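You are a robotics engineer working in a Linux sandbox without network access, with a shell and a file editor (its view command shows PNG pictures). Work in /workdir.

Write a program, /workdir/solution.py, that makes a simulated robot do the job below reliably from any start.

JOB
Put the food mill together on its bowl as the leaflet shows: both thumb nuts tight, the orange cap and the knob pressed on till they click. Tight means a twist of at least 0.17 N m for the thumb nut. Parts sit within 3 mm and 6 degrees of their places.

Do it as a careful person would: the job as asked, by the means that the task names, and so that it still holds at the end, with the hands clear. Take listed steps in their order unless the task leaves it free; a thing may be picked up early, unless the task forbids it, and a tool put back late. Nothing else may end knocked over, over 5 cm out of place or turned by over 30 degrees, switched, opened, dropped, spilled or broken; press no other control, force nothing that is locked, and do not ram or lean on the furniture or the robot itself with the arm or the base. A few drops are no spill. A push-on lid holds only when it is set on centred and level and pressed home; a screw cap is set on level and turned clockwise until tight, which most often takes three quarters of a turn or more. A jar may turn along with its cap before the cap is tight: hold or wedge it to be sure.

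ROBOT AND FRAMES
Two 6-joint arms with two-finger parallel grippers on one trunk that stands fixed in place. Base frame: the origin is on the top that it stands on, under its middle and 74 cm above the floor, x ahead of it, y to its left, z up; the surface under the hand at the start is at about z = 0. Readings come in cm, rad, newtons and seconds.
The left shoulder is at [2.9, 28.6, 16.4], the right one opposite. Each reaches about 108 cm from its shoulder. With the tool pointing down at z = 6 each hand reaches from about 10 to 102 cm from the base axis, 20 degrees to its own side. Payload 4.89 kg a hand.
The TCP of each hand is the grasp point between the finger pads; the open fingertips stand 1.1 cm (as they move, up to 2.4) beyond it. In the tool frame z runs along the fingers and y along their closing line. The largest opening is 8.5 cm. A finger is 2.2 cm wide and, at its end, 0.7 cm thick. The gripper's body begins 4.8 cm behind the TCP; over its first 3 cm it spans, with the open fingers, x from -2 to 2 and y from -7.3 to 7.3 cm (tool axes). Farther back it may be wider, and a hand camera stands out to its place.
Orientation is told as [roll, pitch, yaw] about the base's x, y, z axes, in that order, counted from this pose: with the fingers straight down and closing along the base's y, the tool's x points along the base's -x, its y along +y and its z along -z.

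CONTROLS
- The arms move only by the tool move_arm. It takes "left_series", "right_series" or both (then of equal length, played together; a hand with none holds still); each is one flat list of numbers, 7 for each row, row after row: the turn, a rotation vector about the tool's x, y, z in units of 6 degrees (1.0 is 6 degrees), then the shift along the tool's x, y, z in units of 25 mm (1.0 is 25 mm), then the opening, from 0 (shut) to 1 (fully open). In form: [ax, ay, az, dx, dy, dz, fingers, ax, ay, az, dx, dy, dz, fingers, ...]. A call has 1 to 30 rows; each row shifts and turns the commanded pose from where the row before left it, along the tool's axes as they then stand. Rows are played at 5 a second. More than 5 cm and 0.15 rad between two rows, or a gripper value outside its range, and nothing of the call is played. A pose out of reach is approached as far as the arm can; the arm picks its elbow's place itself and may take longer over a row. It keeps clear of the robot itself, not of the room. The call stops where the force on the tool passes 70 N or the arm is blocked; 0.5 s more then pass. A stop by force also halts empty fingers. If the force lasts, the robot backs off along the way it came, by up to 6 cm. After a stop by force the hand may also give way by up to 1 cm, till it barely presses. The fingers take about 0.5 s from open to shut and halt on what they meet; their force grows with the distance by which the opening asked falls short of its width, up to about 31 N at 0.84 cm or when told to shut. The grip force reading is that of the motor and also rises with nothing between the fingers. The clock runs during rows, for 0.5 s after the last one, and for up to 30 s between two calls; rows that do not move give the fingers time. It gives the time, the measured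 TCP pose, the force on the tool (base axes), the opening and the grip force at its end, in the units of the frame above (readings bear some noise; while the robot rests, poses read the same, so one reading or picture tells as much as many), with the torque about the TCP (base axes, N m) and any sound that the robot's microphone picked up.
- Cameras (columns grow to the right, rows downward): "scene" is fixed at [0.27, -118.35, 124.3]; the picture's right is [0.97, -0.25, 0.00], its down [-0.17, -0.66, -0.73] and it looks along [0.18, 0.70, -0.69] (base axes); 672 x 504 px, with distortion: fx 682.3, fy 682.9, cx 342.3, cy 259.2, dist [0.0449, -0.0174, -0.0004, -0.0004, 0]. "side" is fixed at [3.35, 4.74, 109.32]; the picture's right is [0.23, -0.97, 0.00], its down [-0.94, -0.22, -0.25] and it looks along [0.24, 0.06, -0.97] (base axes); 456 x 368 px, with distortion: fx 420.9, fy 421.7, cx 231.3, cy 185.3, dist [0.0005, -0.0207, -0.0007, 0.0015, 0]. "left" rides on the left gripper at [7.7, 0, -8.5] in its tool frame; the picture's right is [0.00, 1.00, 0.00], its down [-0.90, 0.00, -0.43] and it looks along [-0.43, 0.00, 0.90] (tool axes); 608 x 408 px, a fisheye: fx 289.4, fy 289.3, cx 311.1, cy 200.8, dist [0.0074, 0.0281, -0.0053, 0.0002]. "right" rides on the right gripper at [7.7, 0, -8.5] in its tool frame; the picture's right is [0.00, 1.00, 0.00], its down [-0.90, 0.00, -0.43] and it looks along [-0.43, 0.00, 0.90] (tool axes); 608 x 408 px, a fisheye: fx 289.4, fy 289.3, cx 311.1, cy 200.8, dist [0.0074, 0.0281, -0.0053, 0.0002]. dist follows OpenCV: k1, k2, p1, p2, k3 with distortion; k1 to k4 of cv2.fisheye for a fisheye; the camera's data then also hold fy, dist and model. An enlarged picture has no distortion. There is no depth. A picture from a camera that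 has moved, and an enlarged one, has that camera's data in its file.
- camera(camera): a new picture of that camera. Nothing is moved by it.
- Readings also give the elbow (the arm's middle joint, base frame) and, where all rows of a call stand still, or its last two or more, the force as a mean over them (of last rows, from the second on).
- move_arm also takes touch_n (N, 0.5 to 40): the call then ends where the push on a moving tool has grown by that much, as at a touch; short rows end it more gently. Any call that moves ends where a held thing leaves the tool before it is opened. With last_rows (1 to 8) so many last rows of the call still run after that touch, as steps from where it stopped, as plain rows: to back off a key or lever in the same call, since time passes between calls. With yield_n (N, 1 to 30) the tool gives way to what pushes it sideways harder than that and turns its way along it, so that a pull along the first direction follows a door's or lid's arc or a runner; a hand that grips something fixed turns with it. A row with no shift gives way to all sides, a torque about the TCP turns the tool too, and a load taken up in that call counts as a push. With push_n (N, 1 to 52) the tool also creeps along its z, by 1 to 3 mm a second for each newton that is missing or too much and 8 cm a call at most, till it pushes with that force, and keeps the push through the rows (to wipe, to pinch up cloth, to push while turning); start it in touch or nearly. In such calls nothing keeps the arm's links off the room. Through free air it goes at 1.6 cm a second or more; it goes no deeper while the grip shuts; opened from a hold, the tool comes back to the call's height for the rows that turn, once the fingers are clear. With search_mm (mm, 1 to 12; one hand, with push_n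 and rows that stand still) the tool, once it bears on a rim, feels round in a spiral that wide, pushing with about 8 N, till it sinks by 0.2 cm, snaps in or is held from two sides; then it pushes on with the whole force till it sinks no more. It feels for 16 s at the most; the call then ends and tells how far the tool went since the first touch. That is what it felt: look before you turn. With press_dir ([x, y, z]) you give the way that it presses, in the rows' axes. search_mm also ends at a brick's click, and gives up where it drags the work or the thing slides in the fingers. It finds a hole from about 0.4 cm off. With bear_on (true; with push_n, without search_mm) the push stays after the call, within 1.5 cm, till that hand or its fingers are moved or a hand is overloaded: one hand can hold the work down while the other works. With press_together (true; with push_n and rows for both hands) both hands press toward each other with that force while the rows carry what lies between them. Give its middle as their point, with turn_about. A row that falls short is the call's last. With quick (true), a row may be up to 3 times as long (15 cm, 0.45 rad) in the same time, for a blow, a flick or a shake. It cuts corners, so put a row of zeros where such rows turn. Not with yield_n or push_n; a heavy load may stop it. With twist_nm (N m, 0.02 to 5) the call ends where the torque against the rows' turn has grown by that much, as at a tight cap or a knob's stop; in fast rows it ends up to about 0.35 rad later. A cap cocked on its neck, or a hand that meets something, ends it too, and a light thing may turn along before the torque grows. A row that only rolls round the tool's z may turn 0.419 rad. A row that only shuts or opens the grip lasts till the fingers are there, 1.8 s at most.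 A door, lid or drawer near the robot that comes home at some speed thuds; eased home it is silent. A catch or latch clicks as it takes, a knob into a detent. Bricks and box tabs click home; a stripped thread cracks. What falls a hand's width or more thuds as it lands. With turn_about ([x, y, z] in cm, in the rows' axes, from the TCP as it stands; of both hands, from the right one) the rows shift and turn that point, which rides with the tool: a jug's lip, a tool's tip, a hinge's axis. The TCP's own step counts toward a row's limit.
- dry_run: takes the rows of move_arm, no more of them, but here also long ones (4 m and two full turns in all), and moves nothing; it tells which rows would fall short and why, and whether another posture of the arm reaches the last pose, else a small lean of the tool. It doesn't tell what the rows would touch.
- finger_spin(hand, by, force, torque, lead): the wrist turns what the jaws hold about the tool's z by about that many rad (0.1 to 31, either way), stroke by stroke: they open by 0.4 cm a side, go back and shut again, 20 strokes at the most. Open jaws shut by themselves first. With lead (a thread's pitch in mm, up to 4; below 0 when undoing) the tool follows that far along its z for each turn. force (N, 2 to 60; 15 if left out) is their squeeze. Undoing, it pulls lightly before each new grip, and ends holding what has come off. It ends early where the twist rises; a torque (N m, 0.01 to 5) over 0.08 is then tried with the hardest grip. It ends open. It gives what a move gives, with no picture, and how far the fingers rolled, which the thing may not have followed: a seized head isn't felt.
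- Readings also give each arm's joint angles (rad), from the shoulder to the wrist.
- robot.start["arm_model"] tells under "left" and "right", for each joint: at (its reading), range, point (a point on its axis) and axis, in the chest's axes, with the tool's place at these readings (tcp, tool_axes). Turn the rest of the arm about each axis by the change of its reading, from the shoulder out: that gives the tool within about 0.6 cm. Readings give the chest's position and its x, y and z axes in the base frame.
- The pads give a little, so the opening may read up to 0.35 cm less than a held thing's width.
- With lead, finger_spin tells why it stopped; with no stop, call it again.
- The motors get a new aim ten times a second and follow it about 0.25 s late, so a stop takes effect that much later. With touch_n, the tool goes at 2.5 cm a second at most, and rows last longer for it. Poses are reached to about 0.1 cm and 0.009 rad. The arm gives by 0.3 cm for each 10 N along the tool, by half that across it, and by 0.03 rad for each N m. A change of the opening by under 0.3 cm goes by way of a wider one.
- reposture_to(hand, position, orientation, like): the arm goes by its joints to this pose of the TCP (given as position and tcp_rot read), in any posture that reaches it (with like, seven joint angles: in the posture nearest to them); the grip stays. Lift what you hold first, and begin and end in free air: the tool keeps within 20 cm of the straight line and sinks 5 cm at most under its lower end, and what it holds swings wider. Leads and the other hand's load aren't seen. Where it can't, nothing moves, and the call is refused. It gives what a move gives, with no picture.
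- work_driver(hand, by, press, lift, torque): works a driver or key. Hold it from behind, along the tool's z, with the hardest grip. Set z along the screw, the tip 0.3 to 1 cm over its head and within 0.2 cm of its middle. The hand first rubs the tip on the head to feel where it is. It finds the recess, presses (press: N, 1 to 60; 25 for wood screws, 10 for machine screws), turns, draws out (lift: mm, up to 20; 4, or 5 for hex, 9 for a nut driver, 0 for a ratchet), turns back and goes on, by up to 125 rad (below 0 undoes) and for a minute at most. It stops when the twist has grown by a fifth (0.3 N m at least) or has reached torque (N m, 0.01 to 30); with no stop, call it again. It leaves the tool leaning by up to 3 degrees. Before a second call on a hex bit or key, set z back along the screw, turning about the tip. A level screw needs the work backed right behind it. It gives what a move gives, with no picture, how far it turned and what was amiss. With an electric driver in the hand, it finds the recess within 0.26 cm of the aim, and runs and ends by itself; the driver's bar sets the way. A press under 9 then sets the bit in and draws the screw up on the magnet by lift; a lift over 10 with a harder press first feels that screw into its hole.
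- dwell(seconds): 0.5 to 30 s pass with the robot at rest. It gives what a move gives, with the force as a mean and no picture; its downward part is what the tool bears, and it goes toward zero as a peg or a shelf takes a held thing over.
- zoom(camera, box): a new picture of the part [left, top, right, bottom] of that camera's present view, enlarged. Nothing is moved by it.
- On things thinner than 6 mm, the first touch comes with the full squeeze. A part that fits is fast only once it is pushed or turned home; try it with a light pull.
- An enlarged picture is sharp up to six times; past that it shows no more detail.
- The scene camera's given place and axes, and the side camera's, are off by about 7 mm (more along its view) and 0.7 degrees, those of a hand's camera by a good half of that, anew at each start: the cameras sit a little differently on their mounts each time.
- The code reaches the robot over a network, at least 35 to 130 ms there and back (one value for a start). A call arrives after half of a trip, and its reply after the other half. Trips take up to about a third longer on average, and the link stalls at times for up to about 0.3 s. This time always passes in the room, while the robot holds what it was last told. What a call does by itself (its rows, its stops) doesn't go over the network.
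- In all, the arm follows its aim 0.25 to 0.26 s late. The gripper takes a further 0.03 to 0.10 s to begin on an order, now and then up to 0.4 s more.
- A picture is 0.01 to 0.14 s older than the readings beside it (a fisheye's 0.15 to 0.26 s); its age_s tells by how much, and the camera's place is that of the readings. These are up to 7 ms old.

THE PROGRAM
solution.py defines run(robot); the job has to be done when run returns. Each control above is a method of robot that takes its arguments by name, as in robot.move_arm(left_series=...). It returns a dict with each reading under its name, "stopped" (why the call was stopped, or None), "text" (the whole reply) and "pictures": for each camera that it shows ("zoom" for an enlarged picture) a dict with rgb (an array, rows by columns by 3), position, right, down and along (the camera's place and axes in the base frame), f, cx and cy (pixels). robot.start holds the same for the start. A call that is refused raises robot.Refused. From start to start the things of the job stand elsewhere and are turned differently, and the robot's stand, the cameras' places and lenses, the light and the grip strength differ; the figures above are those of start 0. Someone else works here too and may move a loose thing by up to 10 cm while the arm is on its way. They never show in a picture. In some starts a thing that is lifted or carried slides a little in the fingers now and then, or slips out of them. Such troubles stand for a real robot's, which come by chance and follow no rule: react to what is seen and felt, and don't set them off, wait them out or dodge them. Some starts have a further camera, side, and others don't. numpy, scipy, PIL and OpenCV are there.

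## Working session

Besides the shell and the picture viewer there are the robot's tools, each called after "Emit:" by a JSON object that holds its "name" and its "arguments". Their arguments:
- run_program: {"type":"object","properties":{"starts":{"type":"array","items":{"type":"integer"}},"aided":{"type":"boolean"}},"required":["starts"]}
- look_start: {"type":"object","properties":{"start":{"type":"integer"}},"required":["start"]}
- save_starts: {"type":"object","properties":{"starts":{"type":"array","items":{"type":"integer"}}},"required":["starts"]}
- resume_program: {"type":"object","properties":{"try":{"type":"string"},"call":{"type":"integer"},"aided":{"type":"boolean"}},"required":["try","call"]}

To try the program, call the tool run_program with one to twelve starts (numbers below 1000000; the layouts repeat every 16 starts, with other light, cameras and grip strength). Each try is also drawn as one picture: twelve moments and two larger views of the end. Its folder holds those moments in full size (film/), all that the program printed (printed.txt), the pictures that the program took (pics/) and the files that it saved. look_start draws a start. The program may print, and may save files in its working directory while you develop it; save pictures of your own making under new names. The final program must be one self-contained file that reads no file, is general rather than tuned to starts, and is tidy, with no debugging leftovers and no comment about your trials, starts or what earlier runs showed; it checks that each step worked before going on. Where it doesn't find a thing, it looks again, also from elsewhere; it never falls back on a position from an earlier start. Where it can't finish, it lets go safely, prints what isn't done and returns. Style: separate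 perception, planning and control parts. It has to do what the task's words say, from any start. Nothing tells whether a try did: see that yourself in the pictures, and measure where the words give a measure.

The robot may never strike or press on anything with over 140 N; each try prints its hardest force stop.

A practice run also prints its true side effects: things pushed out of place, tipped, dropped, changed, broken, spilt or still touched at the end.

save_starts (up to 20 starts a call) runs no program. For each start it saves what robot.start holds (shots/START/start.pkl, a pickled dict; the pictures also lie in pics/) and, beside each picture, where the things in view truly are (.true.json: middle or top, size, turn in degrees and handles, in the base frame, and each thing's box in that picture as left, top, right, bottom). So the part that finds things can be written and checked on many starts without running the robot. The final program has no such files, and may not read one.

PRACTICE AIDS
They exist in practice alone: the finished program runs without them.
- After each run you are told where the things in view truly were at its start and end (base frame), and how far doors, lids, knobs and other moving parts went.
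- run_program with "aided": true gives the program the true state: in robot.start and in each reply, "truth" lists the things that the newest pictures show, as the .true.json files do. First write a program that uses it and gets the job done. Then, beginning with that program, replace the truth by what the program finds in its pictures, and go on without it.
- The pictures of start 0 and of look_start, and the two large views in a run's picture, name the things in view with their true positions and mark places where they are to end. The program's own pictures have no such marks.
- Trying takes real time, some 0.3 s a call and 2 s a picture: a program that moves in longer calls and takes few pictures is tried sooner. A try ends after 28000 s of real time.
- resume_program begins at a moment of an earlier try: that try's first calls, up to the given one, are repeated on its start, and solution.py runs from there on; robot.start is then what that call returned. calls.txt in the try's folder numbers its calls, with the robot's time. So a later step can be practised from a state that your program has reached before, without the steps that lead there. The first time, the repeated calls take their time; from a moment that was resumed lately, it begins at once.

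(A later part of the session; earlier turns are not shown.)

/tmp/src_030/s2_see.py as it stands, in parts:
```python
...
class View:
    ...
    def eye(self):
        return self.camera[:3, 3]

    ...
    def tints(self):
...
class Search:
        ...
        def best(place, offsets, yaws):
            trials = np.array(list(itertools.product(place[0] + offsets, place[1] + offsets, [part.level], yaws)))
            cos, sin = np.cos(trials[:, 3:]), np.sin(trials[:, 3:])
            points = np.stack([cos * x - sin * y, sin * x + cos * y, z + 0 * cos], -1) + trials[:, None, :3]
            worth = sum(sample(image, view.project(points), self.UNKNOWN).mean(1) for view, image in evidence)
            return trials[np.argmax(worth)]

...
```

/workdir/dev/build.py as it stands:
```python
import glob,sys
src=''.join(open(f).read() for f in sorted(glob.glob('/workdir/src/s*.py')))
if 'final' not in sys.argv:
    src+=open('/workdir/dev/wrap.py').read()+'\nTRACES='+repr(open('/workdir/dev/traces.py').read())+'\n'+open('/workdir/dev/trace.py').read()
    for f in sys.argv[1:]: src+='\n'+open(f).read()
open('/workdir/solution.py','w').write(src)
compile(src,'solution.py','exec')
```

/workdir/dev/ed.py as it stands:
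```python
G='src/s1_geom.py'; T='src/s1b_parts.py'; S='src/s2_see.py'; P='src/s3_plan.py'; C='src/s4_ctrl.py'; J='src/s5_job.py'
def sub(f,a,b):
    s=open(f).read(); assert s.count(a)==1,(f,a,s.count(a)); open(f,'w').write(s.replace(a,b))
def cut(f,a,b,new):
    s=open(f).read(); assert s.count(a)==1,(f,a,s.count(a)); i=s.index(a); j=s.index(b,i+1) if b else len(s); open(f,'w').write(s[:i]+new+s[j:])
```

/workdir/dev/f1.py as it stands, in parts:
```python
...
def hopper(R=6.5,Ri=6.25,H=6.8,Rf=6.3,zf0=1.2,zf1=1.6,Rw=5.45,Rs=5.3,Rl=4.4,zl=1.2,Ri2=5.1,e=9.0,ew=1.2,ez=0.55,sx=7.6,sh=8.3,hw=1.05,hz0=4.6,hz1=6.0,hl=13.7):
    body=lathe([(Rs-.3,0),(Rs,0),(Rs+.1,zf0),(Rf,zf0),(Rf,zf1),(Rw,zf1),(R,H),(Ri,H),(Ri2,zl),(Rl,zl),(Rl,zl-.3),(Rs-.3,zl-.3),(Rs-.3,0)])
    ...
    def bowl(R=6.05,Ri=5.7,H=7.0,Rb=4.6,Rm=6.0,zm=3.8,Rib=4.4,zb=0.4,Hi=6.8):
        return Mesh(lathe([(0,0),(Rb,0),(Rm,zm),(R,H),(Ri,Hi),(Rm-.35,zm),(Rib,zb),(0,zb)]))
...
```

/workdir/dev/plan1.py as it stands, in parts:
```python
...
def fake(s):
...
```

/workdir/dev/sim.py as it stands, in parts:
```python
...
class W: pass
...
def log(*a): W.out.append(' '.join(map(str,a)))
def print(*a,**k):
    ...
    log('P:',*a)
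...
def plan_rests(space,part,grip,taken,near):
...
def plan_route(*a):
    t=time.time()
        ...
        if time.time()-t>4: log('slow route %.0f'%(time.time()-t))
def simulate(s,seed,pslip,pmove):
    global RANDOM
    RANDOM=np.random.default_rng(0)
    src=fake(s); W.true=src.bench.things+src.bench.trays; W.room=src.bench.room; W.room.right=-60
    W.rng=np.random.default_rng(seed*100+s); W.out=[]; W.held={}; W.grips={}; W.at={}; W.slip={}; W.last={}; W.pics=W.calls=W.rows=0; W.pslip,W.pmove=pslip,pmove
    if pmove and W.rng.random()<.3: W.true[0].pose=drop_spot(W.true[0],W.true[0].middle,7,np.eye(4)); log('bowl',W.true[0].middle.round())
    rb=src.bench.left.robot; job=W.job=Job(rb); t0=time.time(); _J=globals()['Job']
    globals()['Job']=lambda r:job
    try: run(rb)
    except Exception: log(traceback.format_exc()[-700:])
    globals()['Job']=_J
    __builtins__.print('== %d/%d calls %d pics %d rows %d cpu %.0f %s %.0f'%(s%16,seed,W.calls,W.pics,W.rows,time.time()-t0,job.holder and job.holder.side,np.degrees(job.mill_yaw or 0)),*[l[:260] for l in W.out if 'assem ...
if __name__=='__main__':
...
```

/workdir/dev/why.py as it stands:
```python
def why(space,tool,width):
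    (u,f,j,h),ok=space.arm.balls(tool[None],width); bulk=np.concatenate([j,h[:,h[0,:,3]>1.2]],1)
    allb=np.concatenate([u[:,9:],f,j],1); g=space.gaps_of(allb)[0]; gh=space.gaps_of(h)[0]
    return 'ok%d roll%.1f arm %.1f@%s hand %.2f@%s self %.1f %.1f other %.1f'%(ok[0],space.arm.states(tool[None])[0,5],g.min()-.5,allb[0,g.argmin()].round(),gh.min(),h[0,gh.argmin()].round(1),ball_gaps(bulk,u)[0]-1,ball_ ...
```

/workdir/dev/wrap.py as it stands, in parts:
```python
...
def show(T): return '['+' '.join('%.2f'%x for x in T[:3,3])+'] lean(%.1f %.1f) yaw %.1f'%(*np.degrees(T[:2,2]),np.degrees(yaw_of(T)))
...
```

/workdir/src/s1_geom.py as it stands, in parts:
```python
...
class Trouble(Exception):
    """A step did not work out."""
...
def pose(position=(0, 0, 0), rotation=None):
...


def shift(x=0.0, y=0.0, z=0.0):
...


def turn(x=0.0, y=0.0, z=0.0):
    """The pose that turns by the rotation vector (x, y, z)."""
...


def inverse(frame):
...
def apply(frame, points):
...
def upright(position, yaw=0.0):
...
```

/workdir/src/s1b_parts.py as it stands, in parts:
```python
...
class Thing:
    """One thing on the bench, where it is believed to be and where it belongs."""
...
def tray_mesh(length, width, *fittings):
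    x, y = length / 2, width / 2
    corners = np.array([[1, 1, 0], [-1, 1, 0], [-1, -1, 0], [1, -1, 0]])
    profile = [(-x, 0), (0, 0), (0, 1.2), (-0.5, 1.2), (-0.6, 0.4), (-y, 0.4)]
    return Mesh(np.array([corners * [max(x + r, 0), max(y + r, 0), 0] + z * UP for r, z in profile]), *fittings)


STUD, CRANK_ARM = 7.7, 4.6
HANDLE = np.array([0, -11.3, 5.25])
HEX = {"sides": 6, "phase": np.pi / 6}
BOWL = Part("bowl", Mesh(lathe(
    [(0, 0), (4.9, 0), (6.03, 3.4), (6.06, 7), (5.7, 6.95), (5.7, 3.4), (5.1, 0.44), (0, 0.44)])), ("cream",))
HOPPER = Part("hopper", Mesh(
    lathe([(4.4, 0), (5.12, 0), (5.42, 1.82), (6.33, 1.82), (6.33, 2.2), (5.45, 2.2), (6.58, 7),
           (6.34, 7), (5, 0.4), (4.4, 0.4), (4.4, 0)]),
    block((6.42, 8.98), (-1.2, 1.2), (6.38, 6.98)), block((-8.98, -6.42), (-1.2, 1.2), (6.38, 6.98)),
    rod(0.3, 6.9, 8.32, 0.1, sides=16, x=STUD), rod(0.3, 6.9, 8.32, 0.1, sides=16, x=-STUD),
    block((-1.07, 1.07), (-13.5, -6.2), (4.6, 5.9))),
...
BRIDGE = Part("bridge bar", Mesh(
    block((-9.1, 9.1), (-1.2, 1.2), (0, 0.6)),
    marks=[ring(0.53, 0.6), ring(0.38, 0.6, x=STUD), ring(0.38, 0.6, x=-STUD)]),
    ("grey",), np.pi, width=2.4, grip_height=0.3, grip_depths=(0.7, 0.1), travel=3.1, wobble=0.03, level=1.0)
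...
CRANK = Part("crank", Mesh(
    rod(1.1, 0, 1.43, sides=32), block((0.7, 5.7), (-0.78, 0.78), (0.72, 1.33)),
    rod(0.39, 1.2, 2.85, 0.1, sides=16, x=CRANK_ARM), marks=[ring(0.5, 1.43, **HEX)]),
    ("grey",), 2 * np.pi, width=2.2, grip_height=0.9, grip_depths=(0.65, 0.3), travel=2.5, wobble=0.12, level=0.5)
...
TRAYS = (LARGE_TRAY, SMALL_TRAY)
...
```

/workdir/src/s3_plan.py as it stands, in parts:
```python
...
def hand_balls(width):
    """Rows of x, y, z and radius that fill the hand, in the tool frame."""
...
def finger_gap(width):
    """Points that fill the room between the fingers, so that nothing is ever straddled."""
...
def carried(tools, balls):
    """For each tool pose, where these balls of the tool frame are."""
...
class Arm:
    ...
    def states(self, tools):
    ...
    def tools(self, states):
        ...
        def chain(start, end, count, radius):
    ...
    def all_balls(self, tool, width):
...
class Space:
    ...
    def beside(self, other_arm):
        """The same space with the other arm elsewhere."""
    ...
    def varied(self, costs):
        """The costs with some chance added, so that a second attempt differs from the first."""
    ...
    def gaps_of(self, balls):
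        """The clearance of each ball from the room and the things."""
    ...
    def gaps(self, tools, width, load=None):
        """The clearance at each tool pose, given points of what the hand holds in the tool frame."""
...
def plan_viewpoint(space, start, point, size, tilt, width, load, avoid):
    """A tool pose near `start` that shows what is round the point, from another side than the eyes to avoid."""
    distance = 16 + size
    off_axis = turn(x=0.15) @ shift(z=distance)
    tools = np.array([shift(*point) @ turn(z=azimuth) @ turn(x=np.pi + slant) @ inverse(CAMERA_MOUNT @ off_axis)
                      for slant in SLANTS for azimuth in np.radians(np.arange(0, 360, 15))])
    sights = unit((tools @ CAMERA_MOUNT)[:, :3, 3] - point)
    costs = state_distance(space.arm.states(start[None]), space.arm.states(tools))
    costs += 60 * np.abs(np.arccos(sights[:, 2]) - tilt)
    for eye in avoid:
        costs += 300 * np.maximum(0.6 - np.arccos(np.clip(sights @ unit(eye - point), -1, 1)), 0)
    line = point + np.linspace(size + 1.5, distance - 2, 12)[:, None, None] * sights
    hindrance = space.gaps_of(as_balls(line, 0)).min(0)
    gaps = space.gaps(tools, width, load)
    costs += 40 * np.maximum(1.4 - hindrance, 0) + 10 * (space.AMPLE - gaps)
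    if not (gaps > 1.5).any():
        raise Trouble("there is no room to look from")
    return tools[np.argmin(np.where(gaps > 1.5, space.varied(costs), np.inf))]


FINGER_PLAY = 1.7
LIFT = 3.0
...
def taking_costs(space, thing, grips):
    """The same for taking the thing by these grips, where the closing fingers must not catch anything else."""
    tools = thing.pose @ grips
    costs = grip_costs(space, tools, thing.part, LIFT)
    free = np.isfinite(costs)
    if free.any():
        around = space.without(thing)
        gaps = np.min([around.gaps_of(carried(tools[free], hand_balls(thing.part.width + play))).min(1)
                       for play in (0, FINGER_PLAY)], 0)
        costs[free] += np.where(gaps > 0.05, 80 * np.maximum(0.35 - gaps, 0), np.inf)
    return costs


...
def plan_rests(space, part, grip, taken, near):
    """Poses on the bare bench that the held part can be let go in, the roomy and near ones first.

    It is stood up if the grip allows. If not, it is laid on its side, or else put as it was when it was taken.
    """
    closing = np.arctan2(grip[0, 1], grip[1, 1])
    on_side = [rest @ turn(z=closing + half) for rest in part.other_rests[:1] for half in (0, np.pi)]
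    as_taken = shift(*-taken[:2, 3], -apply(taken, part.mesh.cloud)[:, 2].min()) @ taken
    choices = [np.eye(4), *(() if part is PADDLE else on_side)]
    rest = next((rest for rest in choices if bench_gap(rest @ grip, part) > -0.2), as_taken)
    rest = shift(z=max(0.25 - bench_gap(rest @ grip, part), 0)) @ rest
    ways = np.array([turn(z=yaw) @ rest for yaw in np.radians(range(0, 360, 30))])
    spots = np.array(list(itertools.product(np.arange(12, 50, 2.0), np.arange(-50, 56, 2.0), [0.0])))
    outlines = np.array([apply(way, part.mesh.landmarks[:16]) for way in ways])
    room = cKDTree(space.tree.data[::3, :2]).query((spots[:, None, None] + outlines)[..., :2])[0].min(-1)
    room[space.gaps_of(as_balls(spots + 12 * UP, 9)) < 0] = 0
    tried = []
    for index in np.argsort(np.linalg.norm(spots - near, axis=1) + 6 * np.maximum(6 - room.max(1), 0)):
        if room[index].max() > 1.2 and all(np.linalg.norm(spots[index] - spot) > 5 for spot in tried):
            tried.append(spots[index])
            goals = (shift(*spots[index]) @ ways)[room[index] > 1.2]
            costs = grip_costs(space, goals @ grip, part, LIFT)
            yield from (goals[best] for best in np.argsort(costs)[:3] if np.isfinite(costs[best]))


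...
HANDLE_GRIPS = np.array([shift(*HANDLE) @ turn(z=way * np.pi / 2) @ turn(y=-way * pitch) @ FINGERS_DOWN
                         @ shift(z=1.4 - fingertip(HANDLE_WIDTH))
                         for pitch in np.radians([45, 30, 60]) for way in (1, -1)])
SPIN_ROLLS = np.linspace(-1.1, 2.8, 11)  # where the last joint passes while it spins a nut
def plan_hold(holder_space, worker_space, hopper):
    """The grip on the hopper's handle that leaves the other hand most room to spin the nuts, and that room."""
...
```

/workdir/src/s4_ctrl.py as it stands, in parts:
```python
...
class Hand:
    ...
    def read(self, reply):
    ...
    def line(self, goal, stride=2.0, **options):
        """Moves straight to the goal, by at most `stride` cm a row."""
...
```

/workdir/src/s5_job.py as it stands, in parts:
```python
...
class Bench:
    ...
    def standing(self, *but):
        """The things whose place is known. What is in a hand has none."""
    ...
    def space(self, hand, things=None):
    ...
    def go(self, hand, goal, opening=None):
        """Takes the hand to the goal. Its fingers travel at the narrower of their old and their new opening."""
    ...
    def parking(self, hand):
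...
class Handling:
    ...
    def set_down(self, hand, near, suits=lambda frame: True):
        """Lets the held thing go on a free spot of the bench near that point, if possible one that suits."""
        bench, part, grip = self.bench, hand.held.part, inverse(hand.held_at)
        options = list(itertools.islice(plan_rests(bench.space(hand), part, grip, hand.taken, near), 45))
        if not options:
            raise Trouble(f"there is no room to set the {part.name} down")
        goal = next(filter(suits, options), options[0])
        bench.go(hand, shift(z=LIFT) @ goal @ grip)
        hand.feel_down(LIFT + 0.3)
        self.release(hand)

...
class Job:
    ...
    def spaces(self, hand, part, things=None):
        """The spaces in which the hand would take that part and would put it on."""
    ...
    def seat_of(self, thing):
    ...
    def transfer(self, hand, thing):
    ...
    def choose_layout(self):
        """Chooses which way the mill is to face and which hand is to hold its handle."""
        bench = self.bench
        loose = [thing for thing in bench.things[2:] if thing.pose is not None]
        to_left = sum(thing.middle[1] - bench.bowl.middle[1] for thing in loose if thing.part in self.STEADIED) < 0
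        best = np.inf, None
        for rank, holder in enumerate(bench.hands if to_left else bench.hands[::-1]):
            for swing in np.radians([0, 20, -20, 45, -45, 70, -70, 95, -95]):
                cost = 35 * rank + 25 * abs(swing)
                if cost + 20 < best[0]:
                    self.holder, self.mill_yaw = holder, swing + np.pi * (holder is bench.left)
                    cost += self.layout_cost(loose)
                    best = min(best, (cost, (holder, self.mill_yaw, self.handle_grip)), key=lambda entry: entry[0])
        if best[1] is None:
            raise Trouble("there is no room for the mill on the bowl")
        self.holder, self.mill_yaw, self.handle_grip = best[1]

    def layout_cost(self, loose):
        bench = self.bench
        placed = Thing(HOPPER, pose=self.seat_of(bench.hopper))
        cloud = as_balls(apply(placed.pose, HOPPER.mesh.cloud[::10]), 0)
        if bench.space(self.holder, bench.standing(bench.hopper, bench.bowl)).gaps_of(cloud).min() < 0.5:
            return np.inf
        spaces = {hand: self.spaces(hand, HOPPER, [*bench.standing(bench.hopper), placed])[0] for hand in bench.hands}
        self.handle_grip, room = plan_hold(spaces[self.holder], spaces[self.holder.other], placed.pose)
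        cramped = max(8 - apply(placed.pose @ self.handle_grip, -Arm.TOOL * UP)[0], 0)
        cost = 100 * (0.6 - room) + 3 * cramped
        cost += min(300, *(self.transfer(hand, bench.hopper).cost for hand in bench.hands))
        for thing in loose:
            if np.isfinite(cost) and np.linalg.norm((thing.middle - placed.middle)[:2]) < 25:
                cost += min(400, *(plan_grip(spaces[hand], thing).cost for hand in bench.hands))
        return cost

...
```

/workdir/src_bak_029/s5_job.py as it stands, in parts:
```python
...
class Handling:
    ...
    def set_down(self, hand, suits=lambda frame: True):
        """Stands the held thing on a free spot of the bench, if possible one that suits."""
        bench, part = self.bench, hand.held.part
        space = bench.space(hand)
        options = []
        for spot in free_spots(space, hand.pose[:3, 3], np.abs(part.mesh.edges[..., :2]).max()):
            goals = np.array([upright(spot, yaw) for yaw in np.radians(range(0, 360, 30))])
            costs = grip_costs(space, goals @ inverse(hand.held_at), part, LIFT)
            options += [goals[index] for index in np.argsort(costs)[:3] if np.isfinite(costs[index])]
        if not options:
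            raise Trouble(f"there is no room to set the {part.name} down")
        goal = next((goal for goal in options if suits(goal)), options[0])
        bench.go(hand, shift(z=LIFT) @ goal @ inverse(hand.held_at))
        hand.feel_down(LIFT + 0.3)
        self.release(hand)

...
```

```bash
cd /workdir; export OMP_NUM_THREADS=1; cat > /tmp/e.py <<'E'
exec(open('/workdir/dev/ed.py').read())
cut(J,"        options = list(itertools.islice(plan_rests","        bench.go(hand, shift(z=LIFT) @ goal @ grip)",'''        options, spares = itertools.tee(plan_rests(bench.space(hand), part, grip, hand.taken, near))
        goal = next(itertools.chain(filter(suits, options), spares), None)
        if goal is None:
            raise Trouble(f"there is no room to set the {part.name} down")
''')
sub(P,"np.linalg.norm(spots[index] - spot) > 5 for","np.linalg.norm(spots[index] - spot) > 3 for")
E
python3 /tmp/e.py; cat > dev/q.py <<'E'
__name__='x'
exec(open('/workdir/dev/plan1.py').read()); exec(open('/workdir/dev/why.py').read())
job=fake(13); b=job.bench; job.choose_layout()
for t in b.things[1:6]: t.pose=job.seat_of(t); t.seated=True
h=job.holder; near=b.hopper.pose@job.handle_grip@shift(z=-5); print(show(near), h.arm.states(np.array([near,b.parking(h)])))
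sp=b.space(h); t0=time.time(); c=plan_route(sp,b.parking(h),near,5,finger_gap(5)); print(time.time()-t0); print(c)
for x in c: print(why(sp,h.arm.tools(x[None])[0],5))
E
python3 dev/q.py &  python3 dev/sim.py 1 0 0 9; wait
```

```text
[4.823 13.606 14.662] lean(38.1 -13.9) yaw 160.0 [[ 4.823 13.606 14.662  0.664 -0.242 -1.309]
 [27.    37.    30.     0.     0.     0.436]]
8.479668617248535
[[27.    37.    30.     0.     0.     0.436]
 [30.281 21.021 28.032 -0.09   0.102 -0.499]
 [10.816  9.044 16.713  0.47  -0.194 -1.162]
 [ 8.564 12.449 14.422  0.554 -0.17  -1.382]
 [ 4.823 13.606 14.662  0.664 -0.242 -1.309]]
ok1 roll0.4 arm 2.5@[ 2. 25. 26.  5.] hand 3.00@[27.8 39.9 28.4  0.4] self 13.9 8.3 other 15.4
ok1 roll-0.5 arm 2.5@[-4. 31. 29.  5.] hand 3.00@[30.5 24.1 26.7  0.4] self 21.2 11.2 other 34.6
ok1 roll-1.2 arm 2.5@[-9. 44. 29.  5.] hand 1.59@[ 6.7  6.  24.   2.6] self 9.4 8.0 other 20.2
ok1 roll-1.4 arm 2.5@[-8. 46. 29.  5.] hand 1.59@[ 9.  15.  12.2  0.4] self 6.7 5.9 other 21.9
ok1 roll-1.3 arm 2.5@[-7. 49. 30.  5.] hand 2.58@[ 6.4 16.1 12.9  0.4] self 6.2 4.4 other 24.2
== 9/1 calls 1018 pics 258 rows 3976 cpu 111 right 20
  P: thumb nut: it cannot be gripped
  P: thumb nut: it cannot be gripped
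  P: thumb nut: it cannot be gripped
  P: thumb nut: it cannot be gripped
  P: thumb nut: it cannot be gripped
  P: thumb nut: it cannot be gripped
  P: thumb nut: it cannot be gripped
  P: Stopped: gave up on the thumb nut.
  P: Not done: thumb nut, thumb nut, crank, orange cap, knob.
  
```

```bash
cd /workdir; export OMP_NUM_THREADS=1; cat > dev/q.py <<'E'
__name__='x'
exec(open('/workdir/dev/plan1.py').read()); exec(open('/workdir/dev/why.py').read())
for s in (13,):
  job=fake(s); b=job.bench; print(s,show(b.bowl.pose),b.room.back)
  loose=b.things[2:]
  for holder in b.hands:
    for sw in (0,10,-10,20,-20,-32,32,45,-45,-57,57,70,-70):
        job.holder,job.mill_yaw=holder,np.radians(sw)+np.pi*(holder is b.left)
        c=job.layout_cost(loose)
        if not np.isfinite(c): continue
        placed=Thing(HOPPER,pose=job.seat_of(b.hopper)); spaces={hand: job.spaces(hand, HOPPER, [*b.standing(b.hopper), placed])[0] for hand in b.hands}
        g,room=plan_hold(spaces[holder], spaces[holder.other], placed.pose)
        sp=spaces[holder.other].beside(holder.arm.all_balls(placed.pose@g,5))
        over=apply(placed.pose,[(x,0,z) for x in (STUD,-STUD) for z in (10.3,13)]); st=np.array([[*p,0,0,r] for p in over for r in SPIN_ROLLS]); tools=sp.arm.tools(st)
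        gp=sp.gaps(tools,3.6); k=gp.argmin()
        print(holder.side,sw,'grip',np.argmin([abs(x-g).sum() for x in HANDLE_GRIPS]),'%.0f room %.2f'%(c,room),st[k,:3].round(),why(sp,tools[k],3.6),'bad rolls',(gp<0).reshape(4,-1).sum(1))
E
python3 dev/q.py &  V=1 NL=12 python3 dev/sim.py 1 0 0 9 | cut -c1-150; wait
```

```text
13 [19.400 8.300 0.000] lean(0.0 0.0) yaw 69.0 69.0
left -20 grip 2 191 room -1.13 [27.  6. 15.] ok1 roll2.4 arm 2.5@[ -4. -32.  30.   5.] hand 1.08@[24.5  4.7 13.7  0.4] self 24.1 10.0 other -1.2 bad rolls [11 11  2  0]
left -32 grip 2 204 room -1.24 [26.  4. 16.] ok1 roll2.4 arm 2.5@[ -4. -32.  30.   5.] hand 1.09@[23.8  3.3 13.7  0.4] self 23.5 10.0 other -1.3 bad rolls [0 0 2 0]
left -45 grip 2 202 room -1.21 [25.  3. 16.] ok1 roll2.8 arm 2.5@[ -4. -33.  31.   5.] hand 1.07@[22.5  2.8 13.7  0.4] self 22.8 10.6 other -1.3 bad rolls [1 0 2 0]
left 70 grip 0 90 room 0.39 [22. 16. 16.] ok1 roll1.6 arm 2.5@[ -4. -32.  30.   5.] hand 1.19@[20.2 14.1 13.7  0.4] self 25.3 10.6 other 0.3 bad rolls [0 0 0 0]
right 0 grip 2 122 room -0.20 [12.  8. 16.] ok1 roll2.8 arm 2.5@[-8. 38. 30.  5.] hand 1.09@[13.  10.  13.7  0.4] self 15.5 11.8 other -0.3 bad rolls [0 0 1 0]
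right 10 grip 0 226 room -1.00 [12.  7. 16.] ok1 roll-1.1 arm 2.5@[-8. 38. 30.  5.] hand -1.10@[ 3.3  6.3 25.7  3.4] self 16.2 11.8 other 6.1 bad rolls [0 0 1 1]
right -10 grip 2 66 room 0.28 [27.  7. 16.] ok1 roll-1.1 arm 2.5@[-4. 33. 30.  5.] hand 1.09@[26.1  9.  13.7  0.4] self 18.9 11.8 other 0.2 bad rolls [0 0 0 0]
right 20 grip 0 308 room -2.02 [12.  6. 16.] ok1 roll-1.1 arm 2.5@[-8. 38. 30.  5.] hand -2.12@[ 3.7  5.1 25.7  3.4] self 16.9 11.8 other 6.7 bad rolls [0 0 1 1]
right -20 grip 2 143 room -0.52 [27.  6. 16.] ok1 roll-1.1 arm 2.5@[-4. 33. 30.  5.] hand 1.08@[25.8  7.7 13.7  0.4] self 19.4 11.8 other -0.6 bad rolls [1 0 0 0]
right -32 grip 2 213 room -1.19 [26.  4. 16.] ok1 roll-1.1 arm 2.5@[-4. 33. 31.  5.] hand 1.10@[26.   6.5 13.7  0.4] self 19.9 11.8 other -1.2 bad rolls [1 0 0 0]
right 32 grip 0 287 room -1.91 [13.  4. 16.] ok1 roll-1.1 arm 2.5@[-7. 37. 30.  5.] hand -2.01@[ 4.4  3.7 25.7  3.4] self 17.7 11.8 other 6.1 bad rolls [0 0 1 1]
right 45 grip 2 207 room -1.26 [14.  3. 16.] ok1 roll2.4 arm 2.5@[-7. 37. 30.  5.] hand 1.07@[13.8  5.2 13.7  0.4] self 18.4 11.8 other -1.4 bad rolls [0 0 4 2]
== 9/1 calls 1018 pics 258 rows 3976 cpu 109 right 20
  rests thumb nut [0.063 -0.063 2.678] lean(0.0 -0.0) yaw 135.0 [33.654 -18.220 0.380] lean(0.0 0.0) yaw 24.0 0.5166564317314316 [30. -4.  5.] ok1 rol
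  rests thumb nut [0.004 -0.004 2.698] lean(0.0 -0.0) yaw 135.0 [12.011 -15.966 0.013] lean(0.0 0.0) yaw 90.0 0.5367481605832268 [19. -3.  5.] ok1 rol
  rests thumb nut [-0.032 0.032 2.631] lean(0.0 -0.0) yaw 135.0 [11.919 -16.019 0.015] lean(0.0 0.0) yaw 90.0 0.46934687338777115 [19. -3.  5.] ok1 ro
  rests thumb nut [-0.031 0.031 2.703] lean(0.0 -0.0) yaw 135.0 [12.088 -15.978 -0.014] lean(0.0 0.0) yaw 90.0 0.5420612910323309 [19. -3.  5.] ok1 ro
  P: thumb nut: it cannot be gripped
  rests thumb nut [0.005 -0.001 2.641] lean(0.0 -0.0) yaw 165.0 [12.002 -15.989 -0.046] lean(0.0 0.0) yaw 90.0 0.4799290535462929 [19. -3.  5.] ok1 ro
  rests thumb nut [0.061 -0.016 2.686] lean(0.0 -0.0) yaw 165.0 [11.939 -16.030 0.039] lean(0.0 0.0) yaw 60.0 0.5249685187440035 [19. -3.  5.] ok1 rol
  rests thumb nut [0.006 0.002 2.715] lean(0.0 0.0) yaw -165.0 [12.072 -16.013 -0.021] lean(0.0 0.0) yaw 30.0 0.5539311730372755 [19. -3.  5.] ok1 rol
  rests thumb nut [0.033 -0.019 2.644] lean(0.0 -0.0) yaw 150.0 [11.925 -15.957 -0.049] lean(0.0 0.0) yaw 0.0 0.4824941089583147 [19. -3.  5.] ok1 rol
  P: thumb nut: it cannot be gripped
  rests thumb nut [-0.014 0.025 2.748] lean(0.0 -0.0) yaw 120.0 [12.077 -15.962 0.026] lean(0.0 0.0) yaw 90.0 0.5863508278357602 [19. -3.  5.] ok1 rol
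  rests thumb nut [-0.037 -0.010 2.689] lean(0.0 0.0) yaw -165.0 [11.942 -15.936 0.018] lean(0.0 0.0) yaw 30.0 0.5275008549063108 [19. -3.  5.] ok1 ro
  P: Not done: thumb nut, thumb nut, crank, orange cap, knob.
```

```bash
cd /workdir; export OMP_NUM_THREADS=1; cat > /tmp/e.py <<'E'
exec(open('/workdir/dev/ed.py').read())
sub(P,'''    room = cKDTree(space.tree.data[::3, :2]).query((spots[:, None, None] + outlines)[..., :2])[0].min(-1)
''','''    in_the_way = []
    for thing in space.things:
        cloud = thing.part.mesh.cloud
        if thing.part in TRAYS:
            spots[(np.abs(apply(inverse(thing.pose), spots)) < thing.part.mesh.high)[:, :2].all(1), 2] = TRAY_FLOOR
            cloud = cloud[cloud[:, 2] > TRAY_FLOOR + 0.1]
        in_the_way.append(apply(thing.pose, cloud[::2])[:, :2])
    room = cKDTree(np.concatenate(in_the_way)).query((spots[:, None, None] + outlines)[..., :2])[0].min(-1)
''')
sub(P,'"""Poses on the bare bench that the held part can be let go in, the roomy and near ones first.','"""Poses on the bench or in a tray that the held part can be let go in, the roomy and near ones first.')
sub(T,"(-0.6, 0.4), (-y, 0.4)]","(-0.6, TRAY_FLOOR), (-y, TRAY_FLOOR)]")
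sub(T,"STUD, CRANK_ARM = 7.7, 4.6\n","STUD, CRANK_ARM, TRAY_FLOOR = 7.7, 4.6, 0.4\n")
sub(J,"[0, 20, -20, 45, -45, 70, -70, 95, -95]","[0, 20, -20, 10, -10, 32, -32, 45, -45, 70, -70, 95, -95]")
sub(J,"cost += self.layout_cost(loose)","cost += self.layout_cost(loose, best[0] - cost)")
sub(J,'''    def layout_cost(self, loose):
''','''    def layout_cost(self, loose, limit):
        """What speaks against the layout. Counting stops at the limit."""
''')
sub(J,'''        cost = 100 * (0.6 - room) + 3 * cramped
        cost += min(300, *(self.transfer(hand, bench.hopper).cost for hand in bench.hands))
''','''        cost = 100 * (0.6 - room) + 5 * cramped
        if cost < limit:
            cost += min(300, *(self.transfer(hand, bench.hopper).cost for hand in bench.hands))
''')
sub(J,"if np.isfinite(cost) and np.linalg.norm((thing.middle","if cost < limit and np.linalg.norm((thing.middle")
E
python3 /tmp/e.py; grep -n "def tray_mesh" -B3 -A8 src/s1*.py | head -30; (python3 dev/sim.py 1 0 0 13 12 > /tmp/a.txt & python3 dev/sim.py 1 0 0 9 4 > /tmp/b.txt; wait); cat /tmp/a.txt /tmp/b.txt | cut -c1-330
```

```text
src/s1b_parts.py-61-    return shift(z=height) @ turn(y=angle)
src/s1b_parts.py-62-
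src/s1b_parts.py-63-
src/s1b_parts.py:64:def tray_mesh(length, width, *fittings):
src/s1b_parts.py-65-    x, y = length / 2, width / 2
src/s1b_parts.py-66-    corners = np.array([[1, 1, 0], [-1, 1, 0], [-1, -1, 0], [1, -1, 0]])
src/s1b_parts.py-67-    profile = [(-x, 0), (0, 0), (0, 1.2), (-0.5, 1.2), (-0.6, TRAY_FLOOR), (-y, TRAY_FLOOR)]
src/s1b_parts.py-68-    return Mesh(np.array([corners * [max(x + r, 0), max(y + r, 0), 0] + z * UP for r, z in profile]), *fittings)
src/s1b_parts.py-69-
src/s1b_parts.py-70-
src/s1b_parts.py-71-STUD, CRANK_ARM, TRAY_FLOOR = 7.7, 4.6, 0.4
src/s1b_parts.py-72-HANDLE = np.array([0, -11.3, 5.25])
== 13/1 calls 552 pics 149 rows 2185 cpu 59 right -10
  slow route 4
  
== 12/1 calls 569 pics 153 rows 2130 cpu 86 right -10
  HIT -0.5 ['run', 'get_bearings', 'line'] left ok1 roll-0.0 arm 2.5@[ 2. 28. 30.  5.] hand -0.50@[50.1 27.2 41.5  3.2] self 25.1 10.8 other 17.5
  
== 9/1 calls 640 pics 180 rows 2561 cpu 53 right 10
  HIT -0.3 ['take', 'pick', 'line'] right ok1 roll0.3 arm 2.5@[ -3. -31.  30.   5.] hand -0.29@[27.2 -4.5  9.7  1.1] self 10.0 10.3 other 19.3
  HIT -0.3 ['hover', 'go', 'follow'] right ok1 roll0.3 arm 2.5@[ -3. -31.  30.   5.] hand -0.30@[27.2 -4.5  9.8  1.1] self 10.0 10.3 other 19.3
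  route: there is no room for the arm where it is to go ['bring', 'take', 'set_down'] ok1 roll-0.3 arm 2.5@[  5. -27.  30.   5.] hand 3.00@[ 30.9 -33.6   3.6   0.4] self 5.0 8.2 other 27.7 -> ok1 roll-2.4 arm 2.5@[  0. -29.  30.   5.] hand 1.33@[32.5  0.  14.1  
  P: crank: there is no room for the arm where it is to go
  P: crank: there is no room to look from
  slow route 4
  
== 4/1 calls 527 pics 142 rows 2091 cpu 83 right 10
  slow route 5
  
```

```bash
cd /workdir; export OMP_NUM_THREADS=1; grep route: /tmp/b.txt; cat > /tmp/e.py <<'E'
exec(open('/workdir/dev/ed.py').read())
sub(P,'''        gaps = np.min([around.gaps_of(carried(tools[free], hand_balls(thing.part.width + play))).min(1)
                       for play in (0, FINGER_PLAY)], 0)
''','''        gaps = np.min([around.gaps_of(carried(shift(z=up) @ tools[free], hand_balls(thing.part.width + play))).min(1)
                       for play, up in ((FINGER_PLAY, 0), (0, 0), (0, LIFT / 2), (0, LIFT))], 0)
''')
sub('dev/sim.py',"def simulate(",'''_pv=plan_viewpoint
def plan_viewpoint(space,start,point,*a):
    try: return _pv(space,start,point,*a)
    except Trouble:
        log('view:',point.round(),space.arm.base,[f.name for f in traceback.extract_stack(limit=5)][:3],[show(h.pose) for h in W.job.bench.hands]); raise
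def simulate(''')
sub('dev/sim.py',"l[:260]","l[:420]")
E
python3 /tmp/e.py;  V=1 python3 dev/sim.py 1 0 0 9
```

```text
  route: there is no room for the arm where it is to go ['bring', 'take', 'set_down'] ok1 roll-0.3 arm 2.5@[  5. -27.  30.   5.] hand 3.00@[ 30.9 -33.6   3.6   0.4] self 5.0 8.2 other 27.7 -> ok1 roll-2.4 arm 2.5@[  0. -29.  30.   5.] hand 1.33@[32.5  0.  14.1  
== 9/1 calls 556 pics 152 rows 2339 cpu 53 right 20
  rests thumb nut [0.063 -0.063 2.678] lean(0.0 -0.0) yaw 135.0 [33.654 -18.220 0.380] lean(0.0 0.0) yaw 24.0 0.5166564317314316 [30. -4.  5.] ok1 roll1.1 arm 2.5@[  1. -29.  31.   5.] hand 0.13@[ 27.8 -21.2   0.9   0.4] self 7.8 11.8 other 32.3
  rests crank [-0.554 0.000 2.896] lean(14.8 -0.0) yaw -0.0 [30.564 -35.075 0.021] lean(-6.9 -0.9) yaw -173.0 0.5608226423990218 [ 28. -13.   5.] ok1 roll-2.7 arm 2.5@[ -0. -30.  31.   5.] hand 0.20@[ 29.1 -22.3   0.9   0.4] self 2.6 10.9 other 33.6
  slow route 5
  
```

```bash
cd /workdir; export OMP_NUM_THREADS=1; cat > /tmp/e.py <<'E'
exec(open('/workdir/dev/ed.py').read())
cut(J,"        options, spares = itertools.tee(","        goal = next(",'''        space = bench.space(hand)
        options, spares = itertools.tee(goal for goal in plan_rests(space, part, grip, hand.taken, near)
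                                        if space.gaps(shift(z=LIFT) @ goal @ grip, hand.span, hand.load)[0] > 0.1)
''')
sub(P,'''    if not (gaps > 1.5).any():
        raise Trouble("there is no room to look from")
    return tools[np.argmin(np.where(gaps > 1.5, space.varied(costs), np.inf))]
''','''    if gaps.max() < 0.5:
        raise Trouble("there is no room to look from")
    return tools[np.argmin(np.where(gaps >= min(gaps.max(), 1.5), space.varied(costs), np.inf))]
''')
E
python3 /tmp/e.py; cat > dev/q.py <<'E'
__name__='x'
exec(open('/workdir/dev/plan1.py').read())
im=np.full((4*300,4*420,3),255,np.uint8)
for s in range(16):
    job=fake(s); b=job.bench; o=np.array([(s%4)*420+220,(s//4)*300+280])
    def px(p): return (o+np.stack([-p[...,1],-p[...,0]],-1)*3.8).astype(int)
    for t in b.standing()[::-1]:
        col={'blue':(230,190,150),'green':(0,150,0),'grey':(90,90,90),'cream':(0,200,220),'orange':(0,120,255),'black':(0,0,0)}[t.part.tints[0]]
        for u in px(apply(t.pose,t.part.mesh.cloud)): im[min(u[1],1199),min(u[0],1679)]=col
    cv2.line(im,px(np.array([b.room.back-22.5,55])).tolist(),px(np.array([b.room.back-22.5,-50])).tolist(),(0,0,255))
    cv2.line(im,*px(apply(b.room.leaflet,np.array([[0,-21,0],[0,21,0.]]))).tolist(),(255,0,0),2)
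    cv2.rectangle(im,px(np.array([0,6])).tolist(),px(np.array([9,-6])).tolist(),(0,0,0)); cv2.putText(im,str(s),(o+[-200,0]).tolist(),0,.7,(0,0,0))
cv2.imwrite('v/lay.png',im)
E
python3 dev/q.py
```

```text
(no output)
```

View /workdir/v/lay.png

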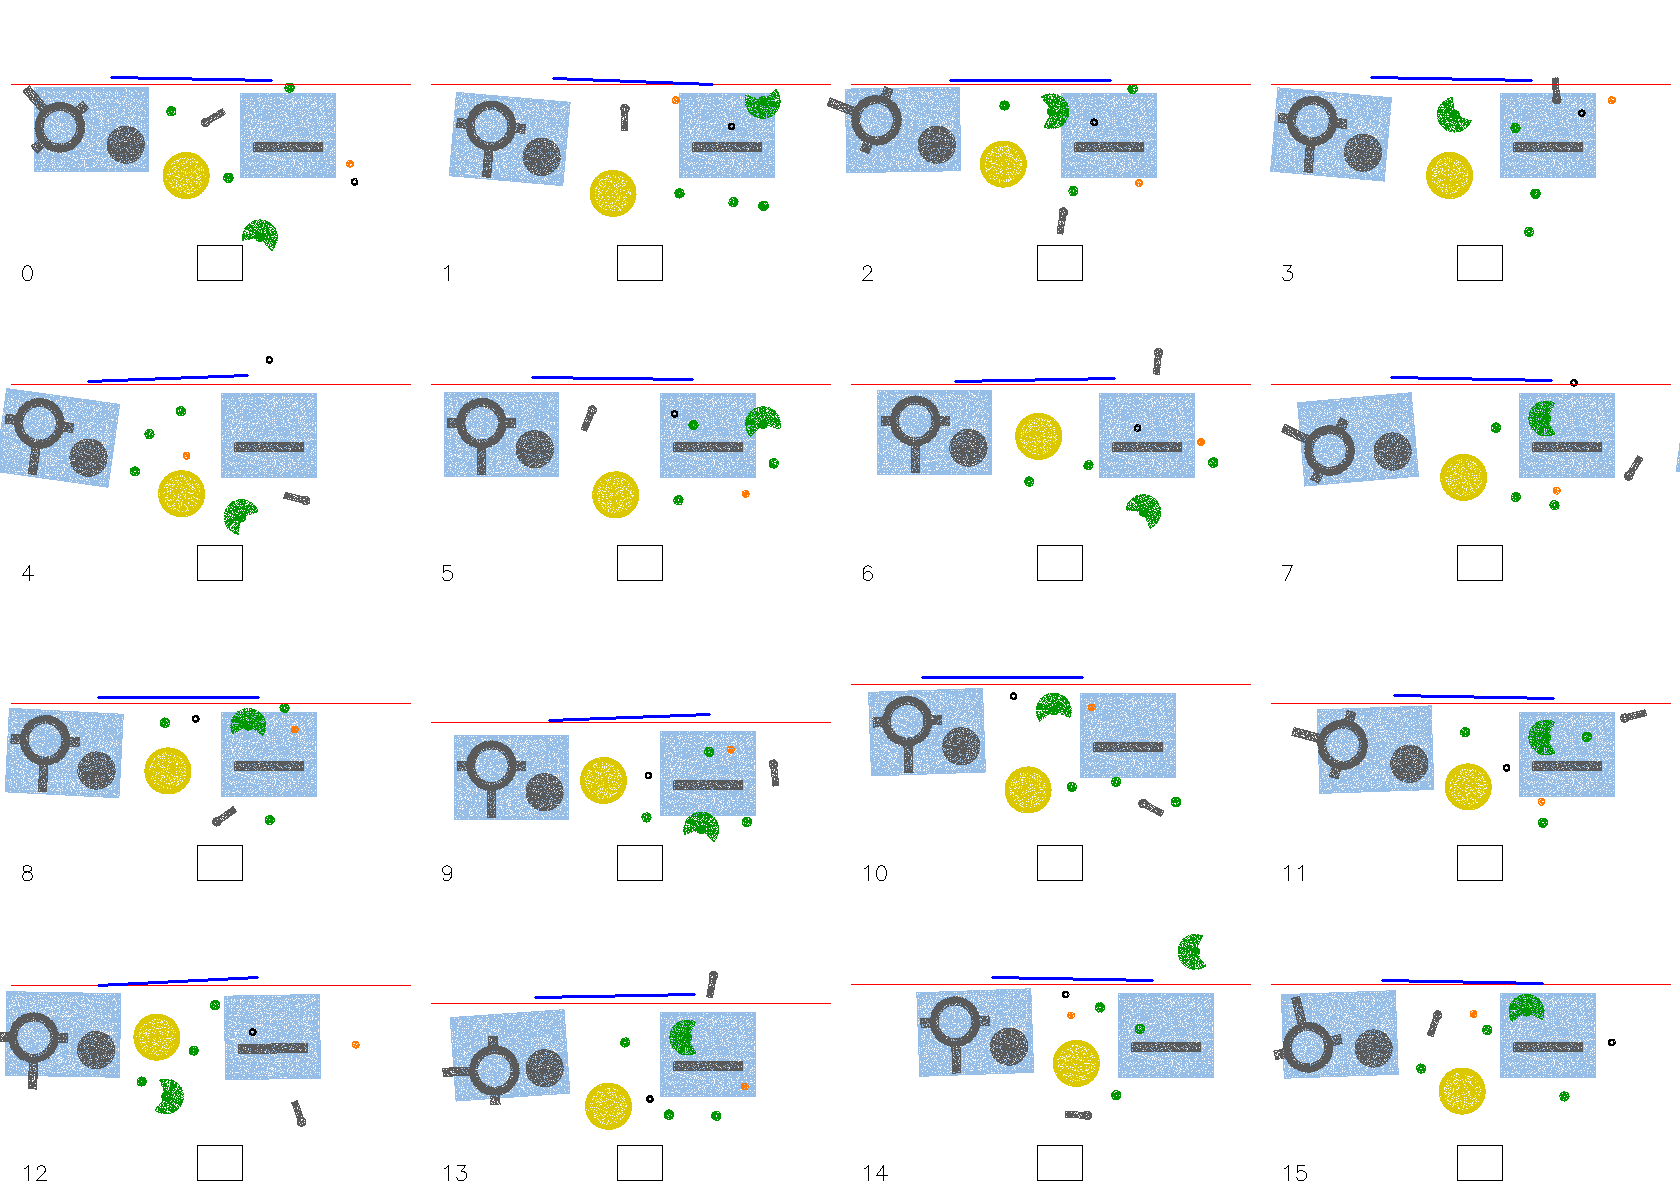

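```bash
cd /workdir; export OMP_NUM_THREADS=1; cat > /tmp/e.py <<'E'
exec(open('/workdir/dev/ed.py').read())
sub('dev/sim.py',"def simulate(",'''def scatter(rng):
    small=[t for t in W.true[3:11] if t.part is not BRIDGE]; placed=[t for t in W.true if t not in small and t is not W.true[0]]
    for t in [W.true[0],*small]:
        rims=cKDTree(np.concatenate([(lambda c:c[c[:,2]>.55])(apply(o.pose,o.part.mesh.cloud)) for o in placed if o.part in TRAYS])[:,:2])
        rest=cKDTree(np.concatenate([apply(o.pose,o.part.mesh.cloud) for o in placed if o.part not in TRAYS])[:,:2])
        for k in range(5000):
            p=rng.uniform([19,2],[38,18]) if t.part is BOWL else rng.uniform([11,-37],[W.room.back-13,23])
            f=upright([*p,0],rng.uniform(0,6.28))@(shift(z=.066)@turn(y=.12) if t.part is CRANK else np.eye(4)); c=apply(f,t.part.mesh.cloud)
            l=apply(inverse(W.room.leaflet),c); inside=[(np.abs(apply(inverse(o.pose),f[:3,3])[:2])<o.part.mesh.high[:2]).all() for o in W.true[-2:]]
            if inside[0] or ((l[:,0]>-3)&(abs(l[:,1])<25)).any() or ((c[:,0]<10.5)&(abs(c[:,1])<7.5)).any(): continue
            if t.part is BOWL and (inside[1] or c[:,0].max()>W.room.back-28): continue
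            if rims.query(c[:,:2])[0].min()>(2 if t.part is BOWL else .15) and rest.query(c[:,:2])[0].min()>2.5 and np.linalg.norm(p-W.true[0].pose[:2,3])>6*(t.part is not BOWL): break
        t.pose=shift(z=.4*inside[1])@f; placed.append(t)
def simulate(''')
sub('dev/sim.py',"    if pmove and W.rng.random()<.3:","    if s>=100: scatter(np.random.default_rng(s))\n    elif pmove and W.rng.random()<.3:")
sub('dev/sim.py',"%(s%16,seed,","%(s,seed,")
E
python3 /tmp/e.py; python3 dev/build.py; cp -r src /tmp/src_032; (nice -n 19 python3 dev/sim.py 1 0 0 $(seq 100 127) > /tmp/r1.txt 2>&1 &)
```

```text
(no output)
```

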